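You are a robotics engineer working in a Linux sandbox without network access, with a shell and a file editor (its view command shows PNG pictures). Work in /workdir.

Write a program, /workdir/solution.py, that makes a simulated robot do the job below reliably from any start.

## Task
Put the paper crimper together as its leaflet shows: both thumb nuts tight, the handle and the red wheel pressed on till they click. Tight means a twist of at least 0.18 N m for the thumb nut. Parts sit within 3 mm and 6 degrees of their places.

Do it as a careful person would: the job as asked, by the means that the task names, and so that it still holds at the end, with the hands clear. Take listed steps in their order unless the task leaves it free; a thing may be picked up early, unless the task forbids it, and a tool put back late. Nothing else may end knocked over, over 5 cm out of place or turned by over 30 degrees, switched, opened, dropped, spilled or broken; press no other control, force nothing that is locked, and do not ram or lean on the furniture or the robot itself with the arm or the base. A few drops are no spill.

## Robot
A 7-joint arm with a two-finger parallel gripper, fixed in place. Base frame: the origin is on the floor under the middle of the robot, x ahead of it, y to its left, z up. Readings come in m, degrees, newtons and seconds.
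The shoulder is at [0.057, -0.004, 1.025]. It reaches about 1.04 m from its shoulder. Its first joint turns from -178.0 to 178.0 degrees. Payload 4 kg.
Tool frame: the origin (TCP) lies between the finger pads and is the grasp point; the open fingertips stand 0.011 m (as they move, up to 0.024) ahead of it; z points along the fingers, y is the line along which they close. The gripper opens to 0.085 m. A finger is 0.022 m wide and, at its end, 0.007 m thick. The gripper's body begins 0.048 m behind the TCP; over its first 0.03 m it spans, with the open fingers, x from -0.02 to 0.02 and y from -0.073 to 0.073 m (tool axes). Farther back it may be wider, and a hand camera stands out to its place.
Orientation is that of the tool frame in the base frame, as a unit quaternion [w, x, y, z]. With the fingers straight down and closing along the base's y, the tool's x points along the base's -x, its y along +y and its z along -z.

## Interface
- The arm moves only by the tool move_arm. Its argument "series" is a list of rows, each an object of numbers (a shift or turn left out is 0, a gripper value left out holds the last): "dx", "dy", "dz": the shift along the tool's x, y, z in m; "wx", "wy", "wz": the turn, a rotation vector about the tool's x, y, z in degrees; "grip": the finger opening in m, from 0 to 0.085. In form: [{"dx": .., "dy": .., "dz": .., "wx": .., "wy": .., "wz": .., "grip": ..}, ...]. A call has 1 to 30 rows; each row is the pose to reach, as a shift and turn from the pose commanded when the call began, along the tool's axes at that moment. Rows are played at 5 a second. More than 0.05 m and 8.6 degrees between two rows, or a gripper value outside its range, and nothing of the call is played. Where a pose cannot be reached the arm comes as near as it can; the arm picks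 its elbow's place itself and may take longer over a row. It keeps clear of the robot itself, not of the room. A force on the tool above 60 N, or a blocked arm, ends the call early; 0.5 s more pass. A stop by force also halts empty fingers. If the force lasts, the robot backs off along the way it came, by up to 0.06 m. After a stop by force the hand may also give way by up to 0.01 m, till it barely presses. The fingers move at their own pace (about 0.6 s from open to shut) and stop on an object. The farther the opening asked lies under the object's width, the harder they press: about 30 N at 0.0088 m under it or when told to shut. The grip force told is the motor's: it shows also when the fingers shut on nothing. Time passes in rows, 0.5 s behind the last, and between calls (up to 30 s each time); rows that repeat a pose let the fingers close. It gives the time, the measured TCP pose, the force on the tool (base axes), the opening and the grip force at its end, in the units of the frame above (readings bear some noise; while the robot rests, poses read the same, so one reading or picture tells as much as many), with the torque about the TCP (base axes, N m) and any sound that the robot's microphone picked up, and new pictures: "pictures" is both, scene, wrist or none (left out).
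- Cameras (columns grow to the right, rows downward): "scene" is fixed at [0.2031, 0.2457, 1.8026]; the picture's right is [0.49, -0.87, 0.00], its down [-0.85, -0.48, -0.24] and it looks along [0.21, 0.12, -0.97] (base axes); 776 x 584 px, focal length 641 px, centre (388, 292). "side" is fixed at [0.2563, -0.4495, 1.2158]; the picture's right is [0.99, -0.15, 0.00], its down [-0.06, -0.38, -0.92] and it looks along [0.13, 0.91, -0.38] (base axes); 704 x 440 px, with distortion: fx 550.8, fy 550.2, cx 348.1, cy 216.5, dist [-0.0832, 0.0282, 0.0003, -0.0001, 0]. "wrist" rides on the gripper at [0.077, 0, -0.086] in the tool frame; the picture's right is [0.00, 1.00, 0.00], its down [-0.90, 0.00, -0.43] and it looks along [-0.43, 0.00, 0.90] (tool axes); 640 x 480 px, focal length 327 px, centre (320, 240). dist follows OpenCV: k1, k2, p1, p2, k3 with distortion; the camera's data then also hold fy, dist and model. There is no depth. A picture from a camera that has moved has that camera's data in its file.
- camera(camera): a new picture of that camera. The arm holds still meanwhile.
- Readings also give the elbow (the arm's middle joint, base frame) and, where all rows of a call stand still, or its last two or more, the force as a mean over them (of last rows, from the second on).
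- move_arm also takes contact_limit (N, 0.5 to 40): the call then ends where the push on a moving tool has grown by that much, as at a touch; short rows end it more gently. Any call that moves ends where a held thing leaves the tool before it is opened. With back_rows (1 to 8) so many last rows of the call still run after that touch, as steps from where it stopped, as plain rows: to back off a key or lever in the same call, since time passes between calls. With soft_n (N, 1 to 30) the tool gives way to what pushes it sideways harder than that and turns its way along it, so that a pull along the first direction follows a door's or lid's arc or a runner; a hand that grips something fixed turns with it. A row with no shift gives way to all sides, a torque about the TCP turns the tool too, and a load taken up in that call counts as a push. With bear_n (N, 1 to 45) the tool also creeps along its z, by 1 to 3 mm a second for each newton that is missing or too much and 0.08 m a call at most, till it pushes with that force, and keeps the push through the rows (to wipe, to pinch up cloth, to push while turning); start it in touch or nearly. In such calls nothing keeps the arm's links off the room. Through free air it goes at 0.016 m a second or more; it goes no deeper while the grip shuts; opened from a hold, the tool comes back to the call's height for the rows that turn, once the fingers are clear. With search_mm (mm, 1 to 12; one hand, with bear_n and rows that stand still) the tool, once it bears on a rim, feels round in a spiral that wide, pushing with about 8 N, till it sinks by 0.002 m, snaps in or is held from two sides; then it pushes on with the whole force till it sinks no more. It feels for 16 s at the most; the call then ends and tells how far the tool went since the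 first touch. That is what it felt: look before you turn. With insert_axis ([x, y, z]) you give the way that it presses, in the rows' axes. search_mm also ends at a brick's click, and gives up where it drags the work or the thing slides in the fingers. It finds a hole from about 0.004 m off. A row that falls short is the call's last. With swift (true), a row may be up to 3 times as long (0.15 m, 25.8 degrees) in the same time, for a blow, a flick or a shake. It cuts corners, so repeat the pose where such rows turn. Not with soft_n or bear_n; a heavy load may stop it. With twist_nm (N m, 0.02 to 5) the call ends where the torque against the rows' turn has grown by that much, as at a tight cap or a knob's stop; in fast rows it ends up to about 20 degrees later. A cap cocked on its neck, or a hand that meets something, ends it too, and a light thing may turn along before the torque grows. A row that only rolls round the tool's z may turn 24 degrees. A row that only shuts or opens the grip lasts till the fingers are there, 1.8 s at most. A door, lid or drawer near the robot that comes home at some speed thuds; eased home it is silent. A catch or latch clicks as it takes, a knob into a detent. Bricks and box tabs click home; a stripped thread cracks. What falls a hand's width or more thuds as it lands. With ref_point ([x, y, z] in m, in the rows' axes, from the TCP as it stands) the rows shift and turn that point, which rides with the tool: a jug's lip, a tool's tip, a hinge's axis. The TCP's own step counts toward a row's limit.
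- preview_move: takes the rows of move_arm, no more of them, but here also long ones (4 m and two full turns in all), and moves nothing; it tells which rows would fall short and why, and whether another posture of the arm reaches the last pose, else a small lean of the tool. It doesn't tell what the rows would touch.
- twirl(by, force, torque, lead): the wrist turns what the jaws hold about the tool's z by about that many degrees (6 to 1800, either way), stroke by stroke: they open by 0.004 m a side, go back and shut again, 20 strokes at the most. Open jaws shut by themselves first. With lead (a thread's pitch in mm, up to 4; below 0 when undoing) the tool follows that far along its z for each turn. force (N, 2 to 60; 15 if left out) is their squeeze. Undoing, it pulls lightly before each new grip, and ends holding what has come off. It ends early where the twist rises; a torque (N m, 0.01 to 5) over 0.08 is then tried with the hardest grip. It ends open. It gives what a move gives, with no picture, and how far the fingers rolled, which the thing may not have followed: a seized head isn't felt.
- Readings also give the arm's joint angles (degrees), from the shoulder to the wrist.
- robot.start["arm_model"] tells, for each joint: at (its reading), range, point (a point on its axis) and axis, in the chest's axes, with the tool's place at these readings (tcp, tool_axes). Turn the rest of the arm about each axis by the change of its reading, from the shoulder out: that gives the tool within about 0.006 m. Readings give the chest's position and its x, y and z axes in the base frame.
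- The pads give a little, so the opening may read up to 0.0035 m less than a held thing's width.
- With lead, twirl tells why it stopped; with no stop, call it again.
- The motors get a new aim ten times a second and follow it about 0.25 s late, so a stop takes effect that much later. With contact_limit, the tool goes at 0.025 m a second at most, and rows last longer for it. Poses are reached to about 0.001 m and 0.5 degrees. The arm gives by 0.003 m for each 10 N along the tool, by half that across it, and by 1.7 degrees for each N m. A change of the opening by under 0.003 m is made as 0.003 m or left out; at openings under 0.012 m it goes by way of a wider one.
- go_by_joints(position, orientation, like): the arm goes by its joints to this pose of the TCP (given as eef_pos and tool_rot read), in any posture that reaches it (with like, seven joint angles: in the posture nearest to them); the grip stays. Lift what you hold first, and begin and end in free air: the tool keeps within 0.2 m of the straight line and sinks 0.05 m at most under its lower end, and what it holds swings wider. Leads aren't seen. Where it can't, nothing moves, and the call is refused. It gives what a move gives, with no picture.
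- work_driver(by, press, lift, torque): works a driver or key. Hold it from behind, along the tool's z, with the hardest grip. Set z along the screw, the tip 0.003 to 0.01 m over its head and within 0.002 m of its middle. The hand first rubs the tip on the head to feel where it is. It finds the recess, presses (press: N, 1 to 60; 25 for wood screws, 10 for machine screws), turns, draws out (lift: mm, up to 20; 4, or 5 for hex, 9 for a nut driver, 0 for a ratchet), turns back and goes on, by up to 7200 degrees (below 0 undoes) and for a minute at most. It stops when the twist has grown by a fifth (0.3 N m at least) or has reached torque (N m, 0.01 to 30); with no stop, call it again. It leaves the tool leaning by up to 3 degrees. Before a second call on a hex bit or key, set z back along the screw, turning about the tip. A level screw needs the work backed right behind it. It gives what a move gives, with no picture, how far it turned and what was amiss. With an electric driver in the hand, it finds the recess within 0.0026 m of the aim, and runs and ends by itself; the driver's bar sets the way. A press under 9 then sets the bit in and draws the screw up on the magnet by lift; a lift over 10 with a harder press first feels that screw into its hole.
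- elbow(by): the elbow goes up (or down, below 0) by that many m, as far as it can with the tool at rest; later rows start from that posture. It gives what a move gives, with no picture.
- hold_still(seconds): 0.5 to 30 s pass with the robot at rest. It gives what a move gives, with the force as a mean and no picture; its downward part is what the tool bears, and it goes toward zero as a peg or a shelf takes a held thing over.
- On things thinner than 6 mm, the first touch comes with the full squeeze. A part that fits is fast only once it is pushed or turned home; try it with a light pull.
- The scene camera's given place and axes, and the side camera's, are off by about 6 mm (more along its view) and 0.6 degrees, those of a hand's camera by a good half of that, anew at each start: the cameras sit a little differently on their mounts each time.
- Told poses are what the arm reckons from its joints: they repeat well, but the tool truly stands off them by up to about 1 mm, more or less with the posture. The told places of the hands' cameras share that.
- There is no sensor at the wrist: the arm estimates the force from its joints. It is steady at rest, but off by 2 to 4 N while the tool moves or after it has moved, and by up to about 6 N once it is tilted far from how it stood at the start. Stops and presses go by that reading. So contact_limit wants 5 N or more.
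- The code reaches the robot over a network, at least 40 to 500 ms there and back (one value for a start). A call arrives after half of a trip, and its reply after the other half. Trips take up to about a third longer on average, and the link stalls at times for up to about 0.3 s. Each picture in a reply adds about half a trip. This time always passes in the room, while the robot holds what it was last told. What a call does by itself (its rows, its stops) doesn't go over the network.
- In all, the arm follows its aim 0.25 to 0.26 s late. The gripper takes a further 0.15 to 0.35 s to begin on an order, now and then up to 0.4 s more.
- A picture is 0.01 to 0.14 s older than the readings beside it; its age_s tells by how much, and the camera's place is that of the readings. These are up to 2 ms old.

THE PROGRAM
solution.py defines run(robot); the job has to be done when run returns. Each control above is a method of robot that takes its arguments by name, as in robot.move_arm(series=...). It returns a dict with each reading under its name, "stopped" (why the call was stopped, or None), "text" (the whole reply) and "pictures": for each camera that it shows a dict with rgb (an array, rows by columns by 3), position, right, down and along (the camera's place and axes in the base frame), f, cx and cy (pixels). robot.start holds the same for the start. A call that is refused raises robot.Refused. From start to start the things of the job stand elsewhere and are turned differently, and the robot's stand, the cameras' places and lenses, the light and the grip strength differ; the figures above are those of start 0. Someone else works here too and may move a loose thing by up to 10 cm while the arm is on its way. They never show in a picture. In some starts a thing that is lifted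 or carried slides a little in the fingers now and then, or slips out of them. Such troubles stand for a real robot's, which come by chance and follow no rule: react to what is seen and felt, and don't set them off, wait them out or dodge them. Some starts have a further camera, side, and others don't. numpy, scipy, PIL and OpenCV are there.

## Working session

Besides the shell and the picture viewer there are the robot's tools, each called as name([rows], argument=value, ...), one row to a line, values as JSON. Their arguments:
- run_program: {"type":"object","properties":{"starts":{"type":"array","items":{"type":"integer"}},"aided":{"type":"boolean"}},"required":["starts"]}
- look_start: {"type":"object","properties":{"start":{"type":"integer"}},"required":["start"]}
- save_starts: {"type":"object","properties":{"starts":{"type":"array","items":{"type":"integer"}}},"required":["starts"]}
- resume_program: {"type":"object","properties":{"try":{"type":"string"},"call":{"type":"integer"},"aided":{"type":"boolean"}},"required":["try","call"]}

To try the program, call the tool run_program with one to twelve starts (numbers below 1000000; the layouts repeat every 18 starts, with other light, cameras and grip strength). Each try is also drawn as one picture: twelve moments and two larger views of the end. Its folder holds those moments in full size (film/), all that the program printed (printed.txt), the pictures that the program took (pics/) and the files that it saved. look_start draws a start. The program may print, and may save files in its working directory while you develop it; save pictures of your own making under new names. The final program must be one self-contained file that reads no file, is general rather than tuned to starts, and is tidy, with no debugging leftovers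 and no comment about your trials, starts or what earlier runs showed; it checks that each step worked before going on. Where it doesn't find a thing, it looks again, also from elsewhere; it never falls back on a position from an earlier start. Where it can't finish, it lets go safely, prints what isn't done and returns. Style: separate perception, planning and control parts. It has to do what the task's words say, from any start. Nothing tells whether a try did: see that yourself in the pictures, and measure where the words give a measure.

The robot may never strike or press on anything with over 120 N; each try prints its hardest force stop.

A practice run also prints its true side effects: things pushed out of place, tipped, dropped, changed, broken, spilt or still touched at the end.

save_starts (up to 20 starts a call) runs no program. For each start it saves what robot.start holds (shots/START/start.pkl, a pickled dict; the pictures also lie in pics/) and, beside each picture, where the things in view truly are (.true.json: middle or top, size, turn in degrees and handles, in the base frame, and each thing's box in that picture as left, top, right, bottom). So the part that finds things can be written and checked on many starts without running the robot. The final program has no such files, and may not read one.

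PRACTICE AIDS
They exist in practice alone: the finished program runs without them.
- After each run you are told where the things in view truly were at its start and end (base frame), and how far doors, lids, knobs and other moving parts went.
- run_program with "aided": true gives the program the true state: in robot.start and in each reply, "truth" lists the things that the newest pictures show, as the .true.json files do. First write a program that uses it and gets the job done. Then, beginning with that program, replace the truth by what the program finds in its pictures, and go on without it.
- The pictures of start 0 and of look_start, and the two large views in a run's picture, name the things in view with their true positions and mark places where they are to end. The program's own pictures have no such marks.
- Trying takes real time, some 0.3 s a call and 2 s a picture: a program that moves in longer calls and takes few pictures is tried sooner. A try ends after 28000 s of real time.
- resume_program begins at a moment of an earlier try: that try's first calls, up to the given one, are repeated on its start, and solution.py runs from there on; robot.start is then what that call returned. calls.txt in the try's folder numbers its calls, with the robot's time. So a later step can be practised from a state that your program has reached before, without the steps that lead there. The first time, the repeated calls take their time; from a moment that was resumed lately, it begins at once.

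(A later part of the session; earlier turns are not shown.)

```bash
cd /workdir; cat p/6_job.py; cat dev/wrap.py dev/build.py
```

```text
# ======================================================================================================================
# The job
# ======================================================================================================================

ATTEMPTS = 7
NUT_TORQUE = 0.3
PRESS_FORCE = 36
TRAY_SPOTS = [(0.28, -0.04, 0), (-0.27, -0.04, 0)]
OTHER_SPOTS = [(0, -0.08, 0), (0.17, 0.03, 0), (-0.17, 0.03, 0), (0.25, -0.15, 0), (0.42, 0, 0), (-0.35, -0.1, 0)]


class Job:
    def __init__(self, robot):
        self.robot, self.arm, self.scene = robot, Arm(robot), Scene()

    # ---- getting about

    def travel(self, goal, gap=None, look=True):
        arm = self.arm
        waypoints = route(arm.tool, arm.roll, goal, Obstacles(self.scene), max(gap or 0, arm.gap), arm.load)
        arm.follow(waypoints[1:], gap, look, stride=0.03 if arm.load else 0.044)
        log("travel", np.array(self.arm.reply["joint angles"]), joint_angles(goal), np.array(self.arm.tool.distance(goal)) * (1e3, 1))

    def look_at(self, target, distance, heading=None):
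        """The view of a target from an easy pose, at least so far off; the present view where there is none."""
        for more in (0, 0.04, 0.08):
            pose = viewpoint(target, distance + more, self.arm.roll, Obstacles(self.scene), heading)
            if pose is not None:
                self.travel(pose, FULL_OPENING)
                break
        return self.arm.look()

    def look_round(self, target, distance, angles):
        """Views of a target from several sides, beginning with the side that the wrist is turned to."""
        inward = np.degrees(np.arctan2(*(SHOULDER - target)[1::-1]))
        return [self.look_at(target, distance, inward + angle) for angle in np.copysign(1, self.arm.roll) * np.array(angles)]

    # ---- finding things

    def sight_frame(self):
        """The frame's rough place, from the fixed camera or the wrist's, with the arm swung aside if need be."""
        middle = np.array([0.3, 0.1, BENCH])
        for azimuth in (None, -45, 0, 45, 90):
            if azimuth is not None:
                self.travel(Pose(turn(Z, azimuth) @ (0.42, 0, 1.08), turn(Z, azimuth) @ FINGERS_DOWN), FULL_OPENING)
            overhead = View(self.robot.camera(camera="scene")["pictures"]["scene"])
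            frame = find_frame(overhead, middle, 0.7) or find_frame(self.arm.look(), middle, 0.7)
            if frame:
                return frame
        raise Setback("the frame wasn't found")

    def locate_frame(self):
        """Measures the frame's pose, and with it the camera's place on the hand and the arm's error in height."""
        arm, scene = self.arm, self.scene
        scene.place_frame(self.sight_frame().pose)
        views = self.look_round(scene.frame.centre, 0.27, (-90, 0, 90))
        frame = next(filter(None, (find_frame(view, scene.frame.pose.p, 0.1) for view in views)), scene.frame)
        pose, mount = calibrate(frame.pose, views, arm.mount)
        quality = np.mean([rate(FRAME, pose, view, scene.mounted()) for view in views])
        log("frame", pose.p * 1e3, pose.yaw, "mount", mount.offset_from(CAMERA_MOUNT) * 1e3, quality)
        if quality < 0.4:
            scene.frame = None
            raise Setback("the frame's pose stays unsure")
        arm.mount, arm.shift = mount, arm.shift + (BENCH - pose.p[2]) * Z
        arm.read(arm.reply)
        scene.place_frame(pose)

    def survey(self):
        """Finds the trays and the loose parts anew."""
        fresh = copy.copy(self.scene)
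        fresh.trays, fresh.loose = [], []
        for spot in sorted(fresh.frame.pose @ TRAY_SPOTS, key=lambda spot: np.linalg.norm(spot - self.arm.tool.p)):
            fresh.survey(self.look_at(spot, 0.36), spot)
        self.scene = fresh
        for t in self.scene.trays + self.scene.loose:
            log("  seen", t.kind.name, t.centre * 1e3, round(t.pose.yaw), t.pose.R[2], round(t.quality, 2))

    def hunt(self, seat, hints):
        """Searches for a seat's part wherever and however it may lie, beginning at the hinted places."""
        scene, kind, inspected = self.scene, seat.kind, []
        for spot in hints + list(scene.frame.pose @ (OTHER_SPOTS + TRAY_SPOTS)):
            spot = np.r_[spot[:2], BENCH + 0.02]
            for place, yaw in scene.strays(kind, self.look_round(spot, 0.3, (-60, 60)), spot)[:3]:
                log("stray", place * 1e3, yaw)
                if all(np.linalg.norm(place - other) > 0.015 for other in inspected):
                    inspected.append(place)
                    views = self.look_round(place, 0.15 + kind.shape.radius, (-60, 60))
                    thing = find_askew(kind, views, place, yaw, scene.things())
                    log("askew", thing.centre * 1e3, thing.pose.yaw, thing.pose.R[2], thing.quality)
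                    if thing.quality > 0.5 and scene.fits_in(thing) and not any(overlap(thing, t) for t in scene.loose):
                        return scene.note(thing)

    def take_stock(self, seat):
        """Looks at everything anew after a setback; a part that isn't where it lay before is searched for."""
        kind, hints, before = seat.kind, [self.arm.tool.p], self.scene.loose
        self.free_hand()
        if self.scene.frame is None or self.scene.track_frame(self.look_at(self.scene.frame.centre, 0.27)) < 0.45:
            self.locate_frame()
        self.survey()
        for thing in [thing for thing in self.scene.loose if thing.kind is kind and before]:
            if not any(old.kind is kind and kind.misfit(thing.pose, old.pose) < 8 * MM for old in before):
                self.scene.loose.remove(thing)
                hints.insert(0 if thing.quality > 0.7 else len(hints), thing.centre)
        if self.scene.missing(kind) > 0:
            self.hunt(seat, hints)

    # ---- picking up

    def choose(self, seat):
        """The loose part that is easiest to bring to a seat, and the grasp for it. One that lies askew goes first."""
        things = [thing for thing in self.scene.loose if thing.kind is seat.kind]
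        for regrips in (False, True):
            plans = [(plan_move(self.scene, thing, seat, regrips or bool(thing.views)), thing) for thing in things]
            costs = [grasp.cost + 3 * np.linalg.norm(thing.centre - self.arm.tool.p) - 20 * bool(thing.views)
                     + 5 * ramp(-thing.quality, -0.7, -0.45) if grasp else np.inf for grasp, thing in plans]
            if min(costs, default=np.inf) < (np.inf if regrips else 2.4 * REGRIP_COST):
                return plans[np.argmin(costs)]
        self.scene.loose = [thing for thing in self.scene.loose if thing not in things]
        raise Setback("it can't be gripped" if things else "it wasn't found")

    def fetch(self, seat):
        """Takes up a part for a seat, once two looks agree on how it lies."""
        for _ in range(4):
            grasp, thing = self.choose(seat)
            log("grasp", grasp.cost, grasp.direct, "lean", lean(grasp.source @ grasp.hand), lean(grasp.target @ grasp.hand), grasp.grip.width)
            self.travel(hover_pose(grasp, thing.kind), grasp.gap)
            thing = self.scene.confirm(thing, self.arm.look())
            if thing is None:
                raise Setback("it isn't where it was")
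            pose = thing.kind.nearest_twin(thing.pose, grasp.source)
            shift, twist = pose.distance(grasp.source)
            log("hover", thing.kind.name, thing.centre * 1e3, thing.quality, shift, twist)
            if shift < 6 * MM and twist < 8:
                grasp.source = pose
                return self.pick(thing, grasp)
        raise Setback("its pose stays unsure")

    def reach_for(self, thing, grasp):
        """Lowers the open fingers round a part, and measures it once more from there."""
        arm, kind, above, others = self.arm, thing.kind, self.arm.look(), self.scene.things(but=thing)
        goal = grasp.source @ grasp.hand
        arm.follow([within_reach(goal.shifted(grasp.back))], stride=0.02)
        arm.feel([(goal, 0.025)], 10, look=True)
        if arm.tool.distance(goal)[0] > 4 * MM:
            raise Setback("the fingers met something")
        pose = fit(kind.shape, grasp.source, [arm.look()], LYING, others, (8, 5, 3, 2))
        log("down", (arm.tool.p - goal.p) * 1e3, (pose.p - grasp.source.p) * 1e3, rate(kind, pose, arm.look(), others))
        if rate(kind, pose, arm.look(), others) < 0.35:
            raise Setback("it isn't between the fingers")
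        if kind.misfit(pose, grasp.source) < 3 * MM:
            tilt = 2 if thing.views else 0.15
            pose = fit(kind.shape, pose, [above, arm.look()], stiffness((5, 5, 1.5), (tilt, tilt, 5)), others, (3, 2, 2))
        log("both", (pose.p - grasp.source.p) * 1e3)
        thing.pose = grasp.source = kind.nearest_twin(pose, grasp.source)
        goal = grasp.source @ grasp.hand
        if np.greater(arm.tool.distance(goal), (1.3 * MM, 2)).any():
            arm.feel([(goal, 0.015)], 10)

    def pick(self, thing, grasp):
        arm = self.arm
        self.scene.loose.remove(thing)
        self.reach_for(thing, grasp)
        arm.grip(grasp.grip.width - 12 * MM, look=True)
        log("closed", arm.gap, arm.reply["grasp_force"], arm.force)
        if abs(arm.gap - grasp.grip.width) > 4 * MM:
            arm.grip(grasp.gap)
            raise Setback("the grip missed it")
        arm.load = Load(thing, grasp, arm.gap, arm.look(), self.scene.things())
        if arm.feel([(within_reach(arm.tool.shifted(grasp.back)), 0.025)], 20):
            arm.let_go(grasp.back)
            raise Setback("it is caught on something")

    def set_down(self, goal):
        """Lays the held part down, with the tool at a pose or as near above it as the part lets it come."""
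        load = self.arm.load
        self.travel(goal.shifted(0.03 * Z), look=False)
        self.arm.feel([(goal.shifted(-1.5 * MM * Z), 0.015)], 8)
        self.scene.note(Thing(load.kind, self.arm.tool @ load.pose))
        self.arm.let_go(0.05 * Z)

    # ---- putting in

    def way(self, seat):
        return self.scene.frame.pose.R @ seat.way

    def tool_for(self, seat, back):
        """The tool's pose that holds the load so far back from its seat."""
        load, frame = self.arm.load, self.scene.frame.pose
        target = seat.kind.nearest_twin(frame @ seat.pose, load.grasp.target)
        return target.shifted(-back * self.way(seat)) @ load.pose.inv()

    def remaining(self, seat):
        return float((self.tool_for(seat, 0).p - self.arm.tool.p) @ self.way(seat))

    def align(self, seat):
        """Brings the load just before its seat, by the camera's sight of both."""
        arm = self.arm
        for _ in range(4):
            if not arm.load.track(arm.look(), self.scene.things()):
                raise Setback("it has slid too far in the fingers")
            quality = self.scene.track_frame(arm.look(), [Thing(seat.kind, arm.tool @ arm.load.pose)])
            goal = self.tool_for(seat, seat.travel + 5 * MM)
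            log("align", self.scene.frame.pose.p * 1e3, self.scene.frame.pose.yaw, quality, (goal.p - arm.tool.p) * 1e3, goal.distance(arm.tool)[1], arm.force)
            if np.less(goal.distance(arm.tool), (1.3 * MM, 1)).all():
                break
            arm.follow([goal], look=True, stride=0.008)

    def enter(self, seat):
        """Slides the load in as far as it goes freely; tells whether it got there, and straight."""
        arm, free, mouth = self.arm, seat.short + seat.snug, seat.travel - 4 * MM
        legs = [(seat.travel + 5 * MM, 0.003), (mouth, 0.01), (min(free + 5 * MM, mouth), 0.024), (free - MM, 0.012)]
        arm.feel([(self.tool_for(seat, back), speed) for back, speed in legs], 9, look=seat.kind.long)
        log("enter", (self.remaining(seat) - free) * 1e3, arm.force)
        if self.remaining(seat) > free + 3 * MM:
            arm.grope(self.way(seat))
        if seat.kind.long:
            arm.load.track(arm.look(), self.scene.things())
        misfit = seat.kind.misfit(arm.tool @ arm.load.pose, self.tool_for(seat, free) @ arm.load.pose)
        log("entered", misfit * 1e3, (arm.tool.p - self.tool_for(seat, free).p) * 1e3)
        return misfit < 4.5 * MM

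    def back_out(self, seat):
        """Draws the load out of its seat with a light pull; tells whether it came."""
        out = self.arm.tool.shifted((self.remaining(seat) - seat.travel - 0.012) * self.way(seat))
        return not self.arm.feel([(out, 0.015)], 10, look=True)

    def press_on(self, seat, clicks):
        """Presses the load home; tells whether it clicked or else holds against a light pull."""
        if self.arm.clicks == clicks:
            self.arm.press(self.way(seat), seat.snug + 4 * MM, PRESS_FORCE)
        return self.arm.clicks > clicks or not self.back_out(seat)

    def screw_down(self, seat):
        """Screws the nut on till it is tight; where it gets tight too high up, it is eased back and run on again."""
        self.arm.load = None
        for _ in range(9):
            if self.arm.twirl(1800, NUT_TORQUE):
                nut = self.scene.at_seat(seat, self.arm.look())
                height = nut.pose.p[2] - (self.scene.frame.pose @ seat.pose).p[2]
                log("tight", height * 1e3, nut.quality)
                if height < 3 * MM or nut.quality < 0.5:
                    return
                self.arm.twirl(-360, 2 * NUT_TORQUE)
        raise Setback("it doesn't get tight")

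    def insert(self, seat):
        arm = self.arm
        self.travel(self.tool_for(seat, seat.travel + 0.02))
        for _ in range(3):
            self.align(seat)
            clicks = arm.clicks
            if not self.enter(seat):
                self.back_out(seat)
            elif seat.kind is NUT:
                return self.screw_down(seat)
            elif not seat.snug or self.press_on(seat, clicks):
                return None
        raise Setback("it doesn't go in")

    def sits_right(self, seat, view):
        self.scene.track_frame(view, [Thing(seat.kind, self.scene.frame.pose @ seat.pose)])
        thing = self.scene.at_seat(seat, view)
        misfit = seat.kind.misfit(thing.pose, self.scene.frame.pose @ seat.pose)
        log("seated", thing.quality, misfit * 1e3, (thing.pose.p - (self.scene.frame.pose @ seat.pose).p) * 1e3)
        return thing.quality > 0.4 and misfit < 3 * MM

    # ---- the whole

    def mount(self, seat):
        """Brings a part to its seat, with new grips on the way where it needs them, and sees that it sits right."""
        arm, place = self.arm, self.scene.frame.pose @ seat.pose
        if not seat.snug and any(t.kind is seat.kind and t.kind.misfit(t.pose, place) < 3 * MM for t in self.scene.loose):
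            self.scene.loose = [t for t in self.scene.loose if not overlap(t, Thing(seat.kind, place))]
            return
        for _ in range(4):
            self.fetch(seat)
            checkpoint(self, seat.name + " held")
            if arm.load.grasp.direct:
                break
            self.set_down(arm.load.grasp.target @ arm.load.pose.inv())
        else:
            raise Setback("it can't be turned the right way")
        self.insert(seat)
        arm.let_go(-(min(seat.travel, 0.02) + 0.025) * self.way(seat), look=True)
        if not (self.sits_right(seat, arm.look()) or seat.snug
                or any(self.sits_right(seat, view) for view in self.look_round(place.p, 0.22, (-60, 60)))):
            raise Setback("it doesn't sit right")

    def free_hand(self):
        """Puts back what the hand still holds, and lifts the hand."""
        arm = self.arm
        if arm.holding():
            self.set_down(arm.load.grasp.source @ arm.load.grasp.hand)
        else:
            arm.load = None
            arm.let_go(0.05 * Z)

    def work(self):
        if self.scene.frame is None:
            self.locate_frame()
            self.survey()
        for seat in SEATS[len(self.scene.seated):]:
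            for attempt in range(ATTEMPTS):
                try:
                    if attempt:
                        self.take_stock(seat)
                    checkpoint(self, seat.name)
                    self.mount(seat)
                    self.scene.seated.append(seat)
                    break
                except Setback as setback:
                    print(f"{seat.name}: {setback}")
                    log("SETBACK", self.arm.tool.p * 1e3)
            else:
                return
        self.look_at(self.scene.frame.centre, 0.3)


def run(robot):
    Job(robot).work()


# ---- development wrapper
import pickle, base64, zlib, time, io, traceback
np.set_printoptions(precision=2, suppress=True, linewidth=200)
_calls = []
def log(*a):
    print('[%d]' % (len(_calls) + _BASE), *[round(x, 4) if isinstance(x, float) else x for x in a], flush=True)
_NAMED = {}
for _i, _o in enumerate([FRAME] + TRAYS + PARTS + SEATS + [g for k in PARTS for g in k.grips]): _NAMED[_i] = _o
def _enc(o):
    for i, n in _NAMED.items():
        if o is n: return ('named', i)
    if isinstance(o, (Pose, Thing, Scene, Grasp, Load)): return ('obj', type(o).__name__, _enc({k: [] if k == 'views' else v for k, v in o.__dict__.items()}))
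    if isinstance(o, dict): return ('dict', [(_enc(k), _enc(v)) for k, v in o.items()])
    if isinstance(o, (list, tuple)): return ('list', [_enc(v) for v in o])
    if isinstance(o, np.ndarray): return ('arr', o.tolist())
    if isinstance(o, np.generic): return ('raw', o.item())
    return ('raw', o)
def _dec(e):
    if e[0] == 'named': return _NAMED[e[1]]
    if e[0] == 'obj':
        o = object.__new__(globals()[e[1]]); o.__dict__.update(_dec(e[2])); return o
    if e[0] == 'dict': return {_dec(k): _dec(v) for k, v in e[1]}
    if e[0] == 'list': return [_dec(v) for v in e[1]]
    if e[0] == 'arr': return np.array(e[1])
    return e[1]
_marks = {}
def checkpoint(job, name):
    log('=====', name, job.arm.reply['clock'], job.arm.reply['joint angles'])
    _marks[len(_calls) + _BASE] = (name, _enc([{k: v for k, v in job.__dict__.items() if k not in ('robot', 'arm')}, {k: getattr(job.arm, k) for k in ('mount', 'bias', 'shift', 'load')}]))
class _Logged:
    def __init__(s, robot): s._r = robot; s.start = robot.start; s.Refused = robot.Refused
    def __getattr__(s, name):
        def call(**kw):
            try: out = getattr(s._r, name)(**kw)
            except s._r.Refused as e:
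                log('REFUSED', name, e); _calls.append((name, kw, str(e))); raise
            _calls.append((name, kw, out))
            t = out['text']
            if out['stopped']: log('STOP', name, out['stopped'][:110])
            for l in t.split('\n'):
                if 'out of reach' in l or 'sound' in l or 'heard' in l or 'click' in l or 'thud' in l: log('  !', l)
            return out
        return call
def _pack(o):
    if isinstance(o, dict): return {k: int(v[::7, ::7].astype(int).sum()) if k == 'rgb' else _pack(v) for k, v in o.items()}
    return o
def run(robot):
    r = _Logged(robot)
    try:
        job = Job(r)
        if _STATE:
            d, a = _dec(_STATE); job.__dict__.update(d); job.arm.__dict__.update(a); job.arm.read(r.start)
        _ENTRY(job)
    except Exception:
        print(traceback.format_exc())
    finally:
        log('end; cpu', time.process_time())
        if type(robot).__name__ != 'Replay':
            pickle.dump(dict(start=_pack(dict(robot.start)), calls=[(n, k, _pack(o if isinstance(o, str) else dict(o))) for n, k, o in _calls], marks=_marks, base=_BASE, state=_STATE), open('log.pkl', 'wb'))
"build.py [try call] [entry-file]: development build of solution.py"
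import sys,glob,pickle
a=sys.argv[1:]; state=None; base=0; entry='_ENTRY = lambda job: job.work()\n'
if a and a[-1].endswith('.py'): entry=open(a.pop()).read()
if a:
    d=glob.glob('/workdir/runs/%03d_start%s'%(int(a[0].split('_')[0]),(a[0].split('_')+['*'])[1]))[0]; L=pickle.load(open(d+'/log.pkl','rb')); base=int(a[1])
    k=max(m for m in L['marks'] if m<=base); print('resume',d,base,L['marks'][k][0],k); state=L['marks'][k][1]
src=''.join(open(f).read() for f in sorted(glob.glob('/workdir/p/[1-9]*.py')))
open('/workdir/solution.py','w').write(src+open('/workdir/dev/wrap.py').read()+f'_STATE = {state!r}\n_BASE = {base}\n'+entry)
```

```bash
cd /workdir; sed -n 262,335p p/3_perception.py; cat v/lib.py v/ed.py v/lg.sh
```

```text
        around = cv2.dilate(inside, band, iterations=2) - cv2.dilate(inside, band if band.size > 9 else None)
        prints.append((yaw, inside.astype(np.float32) / inside.sum(), around.astype(np.float32) / around.sum()))
    return prints


def likely_places(kind, rest_index, view, middle, radius, floor, count):
    """Places (with a yaw and a score) where a patch of the kind's colour has about its footprint."""
    cell = max(1.5 * MM, kind.shape.radius / 35)
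    lying = Thing(kind, kind.resting(kind.rests[rest_index], 0, middle, floor))
    height = floor + min(lying.centre[2] - floor, 0.012 if kind is FRAME else 0.02)
    points, colour, seen = plan_view(view, kind.colour, height, middle, radius + kind.shape.radius, cell)
    best, best_yaw = np.zeros_like(colour), np.zeros_like(colour)
    for yaw, inside, around in footprints(kind, rest_index, cell):
        share, within, band_share, outside = (cv2.filter2D(layer, -1, mask, borderType=cv2.BORDER_CONSTANT)
                                              for mask in (inside, around) for layer in (seen, colour * seen))
        score = (within / np.maximum(share, 0.7) - outside / np.maximum(band_share, 0.5))
        best_yaw[score > best] = yaw
        best = np.maximum(best, score)
    best[np.linalg.norm(points[..., :2] - middle[:2], axis=2) > radius] = 0
    places = []
    while len(places) < count and best.max() > 0.17:
        at = np.unravel_index(best.argmax(), best.shape)
        places.append((points[at], float(best_yaw[at]), float(best[at])))
        best[np.linalg.norm(points - points[at], axis=2) < min(0.7 * kind.shape.radius, 0.035)] = 0
    return places


LYING = stiffness((20, 20, 0.4), (0.15, 0.15, 20))


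def settle(kind, rest, place, yaw, floor, view, others):
    """Searches and fits a resting thing near a place. Gives its merit and the thing, or None."""
    pixel = view.pixel_size(place)
    yaws, reach = kind.yaws(rest, 10), max(7 * MM, 5 * pixel, 0.12 * kind.shape.radius)
    if kind.long:
        turns = (0, 90, 180, 270) if kind.shape.radius > 0.12 else (0, 180)
        yaws = [yaw + k + t for k in (-4, -2, 0, 2, 4) for t in turns if t <= yaws[-1]]
    shifts = grid(X * max(reach, 0.024 * (kind.axis is X)), Y * reach, max(1.3 * pixel, 0.8 * MM))
    tried = [best_shift(kind, kind.resting(rest, y, place, floor), view, shifts @ turn(Z, y).T, others) for y in yaws]
    tried.sort(key=lambda t: -t[0])
    rivals = [tried[0]] + [t for t in tried if t[1].distance(tried[0][1])[1] > 45][:1]
    fitted = []
    for score, start in rivals:
        if score > 0.25:
            pose = right_way_round(kind, fit(kind.shape, start, [view], LYING, others, (4, 3, 2)), [view], others)
            thing = Thing(kind, pose, rate(kind, pose, view, others))
            fitted.append((thing.quality + best_shift(kind, pose, view, np.zeros((1, 3)), others)[0], thing))
    return max(fitted, key=lambda f: f[0], default=(0, None))


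def find(kind, view, middle, radius, floors, others=(), count=1, rests=1, least=0.45):
    """The things of a kind that a view shows round a place, lying in one of its first so many rests, best first.
    floors(place) gives the heights that a thing may lie on there."""
    found = []
    for index, rest in enumerate(kind.rests[:rests]):
        for place, yaw, _ in likely_places(kind, index, view, middle, radius, floors(middle)[0], count + 2):
            for floor in floors(place):
                merit, thing = settle(kind, rest, place, yaw, floor, view, others)
                if thing and thing.quality > least:
                    found.append((merit - 0.1 * (index >= kind.usual), thing))
    kept = []
    for _, thing in sorted(found, key=lambda f: -f[0]):
        if not any(overlap(thing, other) for other in kept):
            kept.append(thing)
    return kept[:count]


def patches(kind, views, middle, radius):
    """Patches of a kind's colour and size that two views show at any height: places and yaws, best first."""
    cell, found = max(1.5 * MM, kind.shape.radius / 35), []
    for view, floor in itertools.product(views, (BENCH, BENCH + 0.06)):
        for place, yaw, _ in likely_places(kind, 0, view, middle, radius, floor, 5):
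            _, inside, around = next(print_ for print_ in footprints(kind, 0, cell) if print_[0] == yaw)
            ray = (place - view.camera.p) / (place[2] - view.camera.p[2])
import glob,pickle,json,time,os,sys
exec(''.join(open(f).read() for f in sorted(glob.glob('/workdir/p/[1-9]*.py'))))
log=lambda *a:None
np.set_printoptions(precision=2,suppress=True,linewidth=200)
def overlay(view,things,sc=1.5,others=(),crop=None,rot=False):
    im=cv2.resize(np.clip(view.image,0,255).astype(np.uint8)[:,:,::-1],None,fx=sc,fy=sc,interpolation=cv2.INTER_CUBIC); U=[]
    for t in things:
        o=Outline(t.kind.shape,t.pose,view,[x for x in others if x is not t])
        if not len(o): continue
        d,w=o.match(view,2); U.append(o.pixels)
        for u,a,b in zip(o.pixels,d,w): cv2.circle(im,tuple(np.round(((u+.5)*sc-.5)*8).astype(int)),7,(0,255,0) if abs(a)<1 and b>.2 else (255,0,255),-1,cv2.LINE_AA,3)
        if not crop: cv2.putText(im,'%s %.2f'%(t.kind.name[:4],t.quality),tuple((o.pixels.max(0)*sc).astype(int)),0,.5,(0,255,255),1)
    if crop:
        c=(U[0].min(0)+U[0].max(0))/2*sc if U else np.array(im.shape[1::-1])/2; W,H=crop
        x=int(np.clip(c[0]-W/2,0,im.shape[1]-W));y=int(np.clip(c[1]-H/2,0,im.shape[0]-H)); im=im[y:y+H,x:x+W]
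    return im[::-1,::-1].copy() if rot else im
def sheet(ims,out='/workdir/v/a.png',W=1960):
    h=max(i.shape[0] for i in ims); w=max(i.shape[1] for i in ims)
    ims=[cv2.copyMakeBorder(i,0,h-i.shape[0],0,w-i.shape[1],0) for i in ims]
    c=max(1,min(len(ims),W//w))
    while len(ims)%c: ims.append(np.zeros_like(ims[0]))
    cv2.imwrite(out,np.vstack([np.hstack(ims[i:i+c]) for i in range(0,len(ims),c)]))
def truth(d):
    seen={}
    for c in ['scene','side','wrist']:
        for t in json.load(open(f'/workdir/shots/{d}/pics/000_{c}.true.json'))['things']: seen[(t['name'],tuple(t['centre']))]=t
    return list(seen.values())
_PICS={}
def _unpack(o):
    if isinstance(o,dict): return {k:_PICS.get(v) if k=='rgb' else _unpack(v) for k,v in o.items()}
    return o
def rundir(n): return glob.glob('/workdir/runs/%03d_start%s'%(int(str(n).split('_')[0]),(str(n).split('_')+['*'])[1]))[0]
def load(n):
    for f in glob.glob(rundir(n)+'/pics/*.png'):
        im=cv2.imread(f)[:,:,::-1].copy(); _PICS[int(im[::7,::7].astype(int).sum())]=im
    L=pickle.load(open(rundir(n)+'/log.pkl','rb')); L['start']=_unpack(L['start'])
    L['calls']={i+1+L['base']:(a,b,_unpack(c)) for i,(a,b,c) in enumerate(L['calls'])}; L['calls'][L['base']]=('start',{},L['start']); return L
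def gap_at(L,i):
    while 'opening' not in L['calls'][i][2]: i-=1
    return L['calls'][i][2]['opening']
def view_at(L,i,mount=CAMERA_MOUNT): return View(L['calls'][i][2]['pictures']['wrist'],mount,gap_at(L,i))
class Replay:
    replay=True
    class Refused(Exception): pass
    def __init__(s,L): s.L=L; s.start=L['start']; s.i=L['base']
    def __getattr__(s,name):
        def call(**kw):
            s.i+=1; n,k,o=s.L['calls'][s.i]
            assert n==name,(s.i,n,name)
            if isinstance(o,str): raise s.Refused(o)
            return o
        return call
def replay(n,upto=10**9,src=None,quiet=True):
    "runs the try's own program on its recorded replies; returns its namespace and the fits made"
    L=load(n); G={'__name__':'sol'}; exec(src or open(rundir(n)+'/solution.py').read(),G); fits=[]; f0=G['fit']; R=Replay(L)
    def fit_(shape,start,views,*a,**k):
        if R.i>upto: raise SystemExit
        p=f0(shape,start,views,*a,**k)
        fr=sys._getframe(1); fits.append((R.i,fr.f_code.co_name,[q for q in [G['FRAME']]+G['TRAYS']+G['PARTS'] if q.shape is shape][0].name,p.p,p.R)); return p
    G['fit']=fit_
    if quiet: G['log']=lambda *a:None
    try: G['run'](R)
    except SystemExit: pass
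    return G,fits
KINDS={k.name:k for k in [FRAME]+TRAYS+PARTS}
def mount_of(n):
    for l in open(rundir(n)+'/printed.txt'):
        if ' mount [' in l: return CAMERA_MOUNT.nudged(np.array(l.split('mount [')[1].split(']')[0].split(),float)*1e-3)
def picview(f,mount,gap):
    j=json.load(open(f[:-3]+'json')); j['rgb']=cv2.imread(f)[:,:,::-1].copy(); return View(j,mount,gap)
def state_at(L,i):
    G={}; src=open('/workdir/dev/wrap.py').read(); exec(src[:src.index('_marks = {}')].replace('def log','def _log'),globals())
    k=max(m for m in L['marks'] if m<=i) if i>=min(L['marks']) else min(L['marks']); return _dec(L['marks'][k][1])
def view_in(L,i):
    d,a=state_at(L,i); return View(L['calls'][i][2]['pictures']['wrist'],a['mount'],gap_at(L,i),a['shift'])
def truth_in(L,i,name): return [t for t in L['calls'][i][2].get('truth',[]) if t['name']==name]
def sub(f,a,b,n=1):
    f={'G':'1_geometry','K':'2_kit','P':'3_perception','L':'4_planning','C':'5_control','J':'6_job'}.get(f,f); f=f if '/' in f else '/workdir/p/%s.py'%f
    s=open(f).read(); assert s.count(a)>=1,(f,a); assert n==0 or s.count(a)==1,(s.count(a),a); open(f,'w').write(s.replace(a,b))
def between(f,a,b,new):
    f={'G':'1_geometry','K':'2_kit','P':'3_perception','L':'4_planning','C':'5_control','J':'6_job'}[f]; f='/workdir/p/%s.py'%f
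    s=open(f).read(); i=s.index(a); j=s.index(b,i) if b else len(s); open(f,'w').write(s[:i]+new+s[j:])
#!/bin/bash
# lg.sh run from to
d=$(ls -d /workdir/runs/$(printf %03d ${1%_*})_start${1#*_}); f=$d/log.txt; [ -f $f ] || f=$d/printed.txt
awk -v a=$2 -v b=$3 '{ if (match($0,/^\[[0-9]+\]/)) n=substr($0,2,RLENGTH-2)+0; if (n>=a && n<=b) print }' $f | grep -v -E "${4:- travel |  seen }" | sed 's/  */ /g; s/stopped in row/row/; s/; the commanded.*//; s/the force on the tool changed by as much as was asked/touch/' | cut -c1-170
```

View /workdir/start0/pics/000_scene.png

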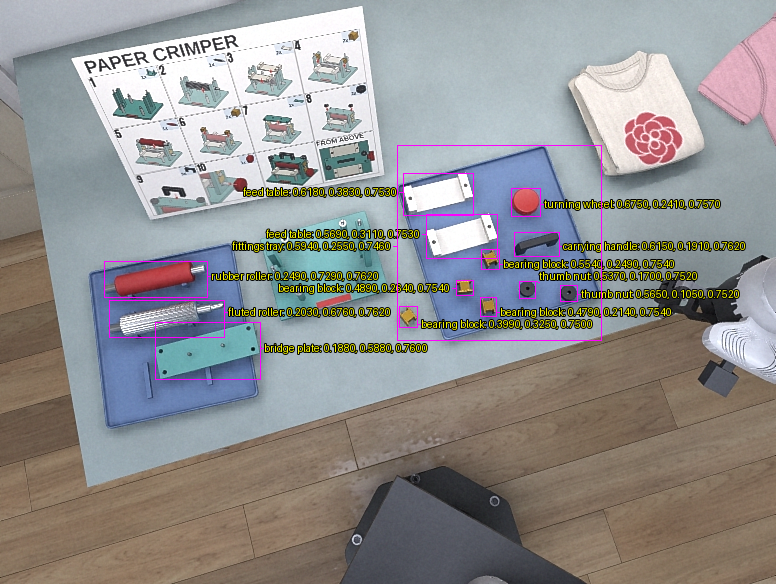

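```bash
cd /workdir; for s in 1 6 7 8 12 13 15 16 17; do echo "--- $s"; d=$(ls -d runs/009_start$s); grep -B0 -A0 -E "^[a-z].*: |end; cpu" $d/printed.txt | uniq -c | cut -c1-110 | head -14; done; ls runs/009_start1; cat v/tr.py v/t8.py v/t4.py v/t5.py v/t6.py
```

```text
--- 1
      1 fluted roller: it doesn't go in
      1 --
      1 fluted roller: it has slid too far in the fingers
      1 --
      1 fluted roller: it has slid too far in the fingers
      1 --
      1 fluted roller: it has slid too far in the fingers
      1 --
      1 fluted roller: it doesn't go in
      1 --
      1 fluted roller: it has slid too far in the fingers
      1 --
      1 fluted roller: it has slid too far in the fingers
      1 --
--- 6
      1 upper right bearing block: it wasn't found
      1 --
      1 right thumb nut: the nut isn't between the fingers
      1 --
      1 right thumb nut: it is caught on something
      1 --
      1 right thumb nut: it is caught on something
      1 --
      1 right thumb nut: it is caught on something
      1 --
      1 right thumb nut: it is caught on something
      1 --
      1 right thumb nut: it is caught on something
      1 --
--- 7
      1 upper left bearing block: it wasn't found
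      1 --
      1 upper right bearing block: it wasn't found
      1 --
      1 upper right bearing block: it can't be gripped
      1 --
      1 upper right bearing block: it can't be gripped
      1 --
      1 carrying handle: it can't be gripped
      1 --
      1 carrying handle: it can't be gripped
      1 --
      1 carrying handle: it can't be gripped
      1 --
--- 8
      1 fluted roller: it doesn't go in
      1 --
      1 fluted roller: the arm stopped short (stopped in row 8: the force on the tool passed its limit at 60 N
      1 --
      1 fluted roller: the grip missed it
      1 --
      1 fluted roller: the grip missed it
      1 --
      1 fluted roller: the grip missed it
      1 --
      1 fluted roller: the grip missed it
      1 --
      1 fluted roller: the grip missed it
      1 --
--- 12
      1 lower right bearing block: it wasn't found
      1 --
      1 lower right bearing block: it can't be gripped
      1 --
      1 lower right bearing block: it can't be gripped
      1 --
      1 lower right bearing block: it can't be gripped
      1 --
      1 lower right bearing block: it can't be gripped
      1 --
      1 lower right bearing block: it can't be gripped
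      1 --
      1 lower right bearing block: it can't be gripped
      1 --
--- 13
      1 upper left bearing block: it doesn't sit right
      1 --
      1 upper left bearing block: it doesn't go in
      1 --
      1 upper left bearing block: it doesn't go in
      1 --
      1 upper left bearing block: it doesn't go in
      1 --
      1 upper left bearing block: it doesn't go in
      1 --
      1 upper left bearing block: it doesn't go in
      1 --
      1 upper left bearing block: it doesn't go in
      1 --
--- 15
      1 front feed table: the feed table left the fingers
      1 --
      1 upper right bearing block: the bearing block left the fingers
      1 --
      1 upper right bearing block: it can't be gripped
      1 --
      1 upper right bearing block: the grip missed it
      1 --
      1 upper right bearing block: it isn't where it was
      1 --
      1 upper right bearing block: it isn't where it was
      1 --
      1 upper right bearing block: it isn't where it was
      1 --
--- 16
      1 fluted roller: it doesn't go in
      1 --
      1 lower left bearing block: it isn't between the fingers
      1 --
      1 lower left bearing block: it isn't where it was
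      1 --
      1 lower left bearing block: the bearing block left the fingers
      1 --
      1 lower left bearing block: the bearing block left the fingers
      1 --
      1 lower right bearing block: it wasn't found
      1 --
      1 lower right bearing block: it isn't where it was
      1 --
--- 17
      1 lower left bearing block: it isn't where it was
      1 --
      1 lower left bearing block: it isn't where it was
      1 --
      1 lower left bearing block: it isn't between the fingers
      1 --
      1 lower left bearing block: it isn't where it was
      1 --
      1 upper left bearing block: it isn't where it was
      1 --
      1 upper left bearing block: it isn't where it was
      1 --
      1 upper left bearing block: it isn't where it was
      1 --
calls.txt
film
film.png
log.pkl
pics
printed.txt
solution.py
"tr.py run name from to: truth of a kind over calls"
exec(open('/workdir/v/lib.py').read())
L=pickle.load(open(rundir(sys.argv[1])+'/log.pkl','rb')); last=None
for i,(nm,kw,r) in enumerate(L['calls'],1+L['base']):
    if int(sys.argv[3])<=i<=int(sys.argv[4]) and not isinstance(r,str):
        s=' | '.join('%s y%d t%d z%s'%((np.array(t['centre'])*1e3).round().astype(int),t['yaw'],t['tilt'],(np.array(t['foot_top_z'])*1e3).round().astype(int)) for t in r.get('truth',[]) if sys.argv[2] in t['name']) if r.get('pictures') else None
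        if s and s!=last: print(i,s); last=s
"t8.py run:call:x,y,z ... crops round a point (mm)"
exec(open('/workdir/v/lib.py').read())
ims=[];LL={}
for a in sys.argv[1:]:
    n,cs,p=a.split(':'); L=LL[n]=LL.get(n) or load(n); p=np.array(p.split(','),float)*1e-3
    for i in map(int,cs.split(',')):
        v=view_in(L,i); x,y=v.project(p).astype(int); r=int(float(os.environ.get('R',.028))/v.pixel_size(p))
        im=cv2.copyMakeBorder(L['calls'][i][2]['pictures']['wrist']['rgb'][:,:,::-1],r+200,r+200,r+200,r+200,0)
        c=cv2.resize(im[y+200:y+200+2*r,x+200:x+200+2*r],(320,320),interpolation=cv2.INTER_CUBIC); cv2.putText(c,'%s %d'%(n,i),(5,20),0,.6,(0,255,255)); ims.append(c)
sheet(ims)
exec(open('/workdir/v/lib.py').read())
NAMES={k.name:k for k in PARTS+TRAYS}
def scene_of(d):
    sc=Scene(); T=truth(d)
    FR={0:[.41,.495,0],1:[.375,.46,0],2:[.445,.46,0],4:[.41,.495,0],5:[.49,.11,0],6:[.269,.495,0],7:[.375,.53,0],8:[.304,.53,0],9:[.481,.495,0],10:[.375,.46,0],11:[.481,.495,0],12:[.516,.46,0],13:[.375,.46,0],14:[.375,.53,0],16:[.304,.46,0],17:[.41,.354,0],3:[.49,0,0],15:[.41,.46,0]}
    f=[t['centre'] for t in T if t['name']=='crimper frame']
    f=f[0] if f else FR[d%18]
    sc.place_frame(Pose(f[:2]+[BENCH],turn(Z,-90 if d%18 in(3,5) else -45)))
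    for t in T:
        k=NAMES.get(t['name'])
        if k is None: continue
        rest=LEVEL
        if k is HANDLE and t['foot_top_z'][1]-t['foot_top_z'][0]<.02: rest=ON_SIDE
        if k is BLOCK and t['foot_top_z'][1]-t['foot_top_z'][0]>.023: rest=ON_SIDE
        yaw=t['yaw']+(90 if k in(FLUTED,RUBBER) else 0)
        th=Thing(k,k.resting(rest,yaw,np.array(t['centre']),t['foot_top_z'][0]))
        (sc.trays if k in TRAYS else sc.loose).append(th)
    return sc
def desc(tool): return 'lean%2.0f q%s'%(lean(tool),joint_angles(tool)[3:].round().astype(int))
def show(name,g,t0):
    bite=(g.hand.p-g.grip.centre)@g.hand.R[:,2]+fingertip(g.grip.width)
    print('%-26s %s cost %.1f w%2.0f bite %.0f gap %.0f pick %s place %s %.1fs'%(name,'  ' if g.direct else '>>',g.cost,g.grip.width*1e3,bite*1e3,g.gap*1e3,desc(g.source@g.hand),desc(g.target@g.hand),time.time()-t0))
if __name__=='__main__':
  only=os.environ.get('ONLY','').split(',')
  for d in map(int,sys.argv[1:]):
    sc=scene_of(d); print('--',d)
    for seat in SEATS:
        c=[t for t in sc.loose if t.kind is seat.kind]
        if c:
            th=c[0]
            for n in range(4):
                if not any(o in seat.name for o in only): break
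                t0=time.time(); g=plan_move(sc,th,seat,True)
                if g is None: print('%-26s NONE'%seat.name, th.centre, '%.1fs'%(time.time()-t0)); break
                if n or not g.direct or g.cost>float(os.environ.get('MIN',0)): show(seat.name,g,t0)
                if g.direct: break
                th.pose=g.target
            sc.loose.remove(th)
        sc.seated.append(seat)
"t5.py run: replays the first survey with the present code and compares with the truth"
exec(open('/workdir/v/lib.py').read())
for n in sys.argv[1:]:
    L=load(n); m=min(L['marks']); sc=Scene(); old=state_at(L,m)[0]['scene']; sc.place_frame(old.frame.pose); t0=time.time()
    idx=[i for i in range(1,m+1) if 'wrist' in (L['calls'][i][2].get('pictures') or {})][3:5]; T={}
    for i in idx:
        v=view_in(L,i); c=v.camera.p+v.camera.R[:,2]*(BENCH-v.camera.p[2])/v.camera.R[2,2]
        spot=min(sc.frame.pose@TRAY_SPOTS,key=lambda s:np.linalg.norm(s-c)); sc.survey(v,spot)
        for t in L['calls'][i][2].get('truth',[]): T[tuple(t['centre'])]=t
    print('--',n,idx,'%.1fs'%(time.time()-t0),'missing',[k.name for k in PARTS if sc.missing(k)])
    for t in sc.trays+sc.loose:
        c=[u for u in T.values() if u['name']==t.kind.name]
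        e=min([np.array(u['centre'])-t.centre for u in c],key=np.linalg.norm)*1e3 if c else None
        if e is None or np.abs(e).max()>2.5 or t.quality<.72: print('  ',t.kind.name,t.centre*1e3,round(t.quality,2),e)
exec(open('/workdir/v/lib.py').read())
for n in sys.argv[1:]:
    L=load(n); m=min(L['marks']); old=state_at(L,m)[0]['scene']
    idx=[i for i in range(1,m+1) if 'wrist' in (L['calls'][i][2].get('pictures') or {})]
    T=[t for i in idx for t in L['calls'][i][2]['truth'] if t['name']=='crimper frame'][0]; true=Pose(T['centre'][:2]+[BENCH],turn(Z,T['yaw']))
    for sel in (idx[-5:-2],idx[-5:]):
        views=[view_at(L,i) for i in sel]; t0=time.time()
        p,mo,q=measure_frame(views,true.shifted((.015,.01,0)),[])
        for v in views: v.camera=v.tool@mo
        print(n,len(sel),(p.p-true.p)*1e3,round(p.yaw-true.yaw,2),mo.offset_from(CAMERA_MOUNT)*1e3,round(q,2), np.array([Outline(OPEN_PADS.shape,v.tool,v).support(v).mean() for v in views]).mean().round(2),'%.1fs'%(time.time()-t0))
```

```bash
cd /workdir; grep -n "=====" runs/009_start13/printed.txt | cut -c1-60 | sed -n 12,17p; v/lg.sh 9_13 86 125 | head -60; echo; v/lg.sh 9_6 140 185 | grep -E "twirl|tight|enter|=====|STOP|align|closed" | head -50
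```

```text
129:[64] ===== rubber roller held 221.8 [82.2, 58.9, 2.6, 54
139:[68] ===== upper left bearing block 234.3 [53.2, 42.4, -
146:[74] ===== upper left bearing block held 249.2 [57.9, 32
177:[88] ===== upper left bearing block 307.3 [65.2, 35.2, 3
184:[94] ===== upper left bearing block held 333.9 [70.2, 44
231:[118] ===== upper left bearing block 450.7 [65.8, 35.6, 
[86] stray [405.85 292.92 753. ] 0.0
[88] askew [406.18 293.82 748.91] -3.4924 [0. 0.02 1. ] 0.7956
[88] ===== upper left bearing block 307.3 [65.2, 35.2, 32.1, 106.7, -26.1, 45.1, -38.9]
[88] grasp 1.1411 True lean 1.1299 0.0476 0.0196
[89] hover bearing block [406.25 293.84 749.28] 0.8114 0.0004 1.0843
[91] down [-0.54 0.79 -0.52] [-0.25 0.3 0.13] 0.8735
[91] both [ 0.01 -0.34 0.99]
[93] closed 0.0205 42.6 [ 0.1 -0.2 0.3]
[94] ===== upper left bearing block held 333.9 [70.2, 44.4, 48.8, 103.3, -41.9, 53.5, -93.6]
[95] load bearing block [-0.64 -0.3 0.24] slide [-0.33 0.03 0.55] [ 0.49 2.56 -0.26] q [0.81 0.82 0.86]
[95] align [375.25 460.61 740.22] -44.9021 0.7716 [ 0.11 0.46 -14.34] 0.3268 [-0.3 -0.7 -0.8]
[96] load bearing block [-0.64 -0.3 0.24] slide [-0.79 0.03 1.14] [ 0.39 2.4 -0.34] q [0.81 0.86 0.91]
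[96] align [375.29 460.78 740.37] -44.8711 0.7855 [ 0.22 -0.66 0.65] 0.3284 [ 0.6 -2.2 0.8]
[97] STOP move_arm row 9: touch
[97] enter 15.3477 [ 0.6 -1.9 2.7]
[98] grope [0.0047, -0.0093, 0.0006] [ 3.2 -4. 9.9]
[98] entered 19.597 [ 5.32 -9.24 16.15]
[99] load bearing block [-0.64 -0.3 0.24] slide [ 1.04 0.32 -1.28] [0.35 2.39 1.14] q [0.81 0.8 0.84]
[99] align [375.1 460.64 740.56] -44.7331 0.7711 [-4.38 8.04 0.65] 1.6856 [ 2.7 0. -1.9]
[100] load bearing block [-0.64 -0.3 0.24] slide [-0.12 0.03 0.29] [ 0.23 2.49 -0.11] q [0.81 0.83 0.86]
[100] align [375.12 460.47 740.11] -44.8078 0.7506 [ 1.74 0.35 -0.77] 0.176 [ 1.2 -1.6 -1.1]
[101] load bearing block [-0.64 -0.3 0.24] slide [ 0.57 0.39 -0.7 ] [ 0.14 2.33 -0.29] q [0.81 0.84 0.87]
[101] align [375.21 460.41 740.38] -44.8108 0.7829 [ 0.63 -0.05 -0.3 ] 0.4971 [ 0.5 -2.1 -0.8]
[102] STOP move_arm row 9: touch
[102] enter 15.2045 [-1.1 -1. 2.2]
[103] grope [0.0025, -0.0007, 0.0] [-0.9 3.2 7.5]
[103] entered 15.5001 [ 3.13 -0.55 14.9 ]
[104] load bearing block [-0.64 -0.3 0.24] slide [-0.01 0.06 0.1 ] [-0.11 2.13 -0.13] q [0.81 0.79 0.79]
[104] align [375.4 460.88 740.52] -44.8485 0.816 [-3.93 4.88 -1.37] 0.9012 [ 1.7 -0.7 -0.7]
[105] load bearing block [-0.64 -0.3 0.24] slide [-0.31 0.03 0.41] [0.36 1.92 0.05] q [0.81 0.82 0.87]
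[105] align [375.41 460.95 740.39] -44.9557 0.8407 [-0.13 -0.33 0.1 ] 0.4341 [ 1.8 -2. -1.3]
[106] STOP move_arm row 8: touch
[106] enter 15.2027 [ 0.3 -1.6 0.3]
[107] grope [-0.0004, -0.0041, 0.0004] [-3. 10.1 6.6]
[107] entered 15.9359 [-0.15 -4.2 15.2 ]
upper left bearing block: it doesn't go in
[108] SETBACK [328.3 500.65 886.14]
[116] stray [407.61 294.89 756. ] 0.0
[118] askew [406.77 294.65 749.03] -2.3179 [-0. 0.04 1. ] 0.7627
[118] ===== upper left bearing block 450.7 [65.8, 35.6, 32.8, 105.5, -25.6, 46.5, -39.3]
[118] grasp 0.957 True lean 2.2381 0.0423 0.0196
[119] hover bearing block [406.93 294.52 749.18] 0.7862 0.0002 1.41
[121] down [ 0.89 0.42 -0.4 ] [0.37 0.89 0.01] 0.8419
[121] both [ 0.05 -0.62 1.9 ]
[123] closed 0.0205 42.5 [-0.5 -0.3 0.5]
[124] ===== upper left bearing block held 478.5 [74.1, 44.1, 51.3, 106.1, -42.8, 49.6, -96.1]
[125] load bearing block [-0.21 0.28 0.53] slide [ 0.17 -0.11 -0.29] [ 0. 0.57 -1.01] q [0.82 0.83 0.83]
[125] align [375.4 460.76 740.3 ] -44.7764 0.6908 [ 1.05 0.42 -14.02] 0.252 [ 0.3 -1.3 0.8]

[141] ===== right thumb nut 751.1 [70.6, 33.1, 14.1, 84.0, -8.7, 63.6, -55.6]
[145] closed 0.0264 44.0 [-0.1 -0.2 -1.2]
[146] STOP move_arm row 4: touch
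[155] ===== right thumb nut 806.4 [46.7, 33.5, -14.6, 82.7, 9.1, 65.1, 55.8]
[159] closed 0.0267 44.0 [-1.4 0.5 -2.1]
[160] STOP move_arm row 5: touch
[177] ===== right thumb nut 907.2 [75.1, 32.4, 21.7, 84.5, -12.7, 65.4, -52.5]
[183] closed 0.0264 43.4 [ 1.7 -0.4 0.3]
[184] STOP move_arm row 5: touch
```

```bash
cd /workdir; export OMP_NUM_THREADS=1; python3 v/t6.py 9_1 9_8 9_16 9_12 9_13
```

```text
9_1 3 [-1.12  0.53 -0.39] 0.08 [ 1.14  0.69  1.16 -0.19  0.6   1.48] 0.86 0.78 7.4s
9_1 5 [-1.01  0.57 -0.23] 0.01 [ 1.09  0.78  1.11 -0.06  1.2   2.29] 0.84 0.78 10.1s
9_8 3 [ 0.51 -0.01  0.04] 0.05 [ -2.89  -2.13   6.81  -1.39 -12.16   1.38] 0.87 0.79 6.8s
9_8 5 [0.53 0.02 0.18] -0.02 [ -2.91  -2.02   6.8   -1.15 -11.82   2.47] 0.87 0.81 9.7s
9_16 3 [ 0.65  0.01 -1.66] 0.3 [-3.8   3.44  8.17 -1.08 -1.13 -2.6 ] 0.9 0.64 7.0s
9_16 5 [ 0.78  0.09 -1.17] 0.03 [-3.86  3.92  8.06 -0.46 -0.68  1.68] 0.86 0.64 9.2s
9_12 3 [-0.36  0.56 -0.01] -0.05 [ 4.73  1.57 -1.12  2.07 -5.03  3.81] 0.91 0.77 6.4s
9_12 5 [-0.35  0.53 -0.05] 0.03 [ 4.7   1.44 -1.15  1.69 -4.7   2.88] 0.92 0.77 10.7s
9_13 3 [-0.11  0.86 -0.2 ] -0.01 [-3.23  0.36  7.62  1.18 -8.05  1.25] 0.86 0.79 6.7s
9_13 5 [-0.06  0.83 -0.09] 0.13 [-3.25  0.14  7.61  0.51 -7.93 -0.58] 0.85 0.8 9.4s
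```

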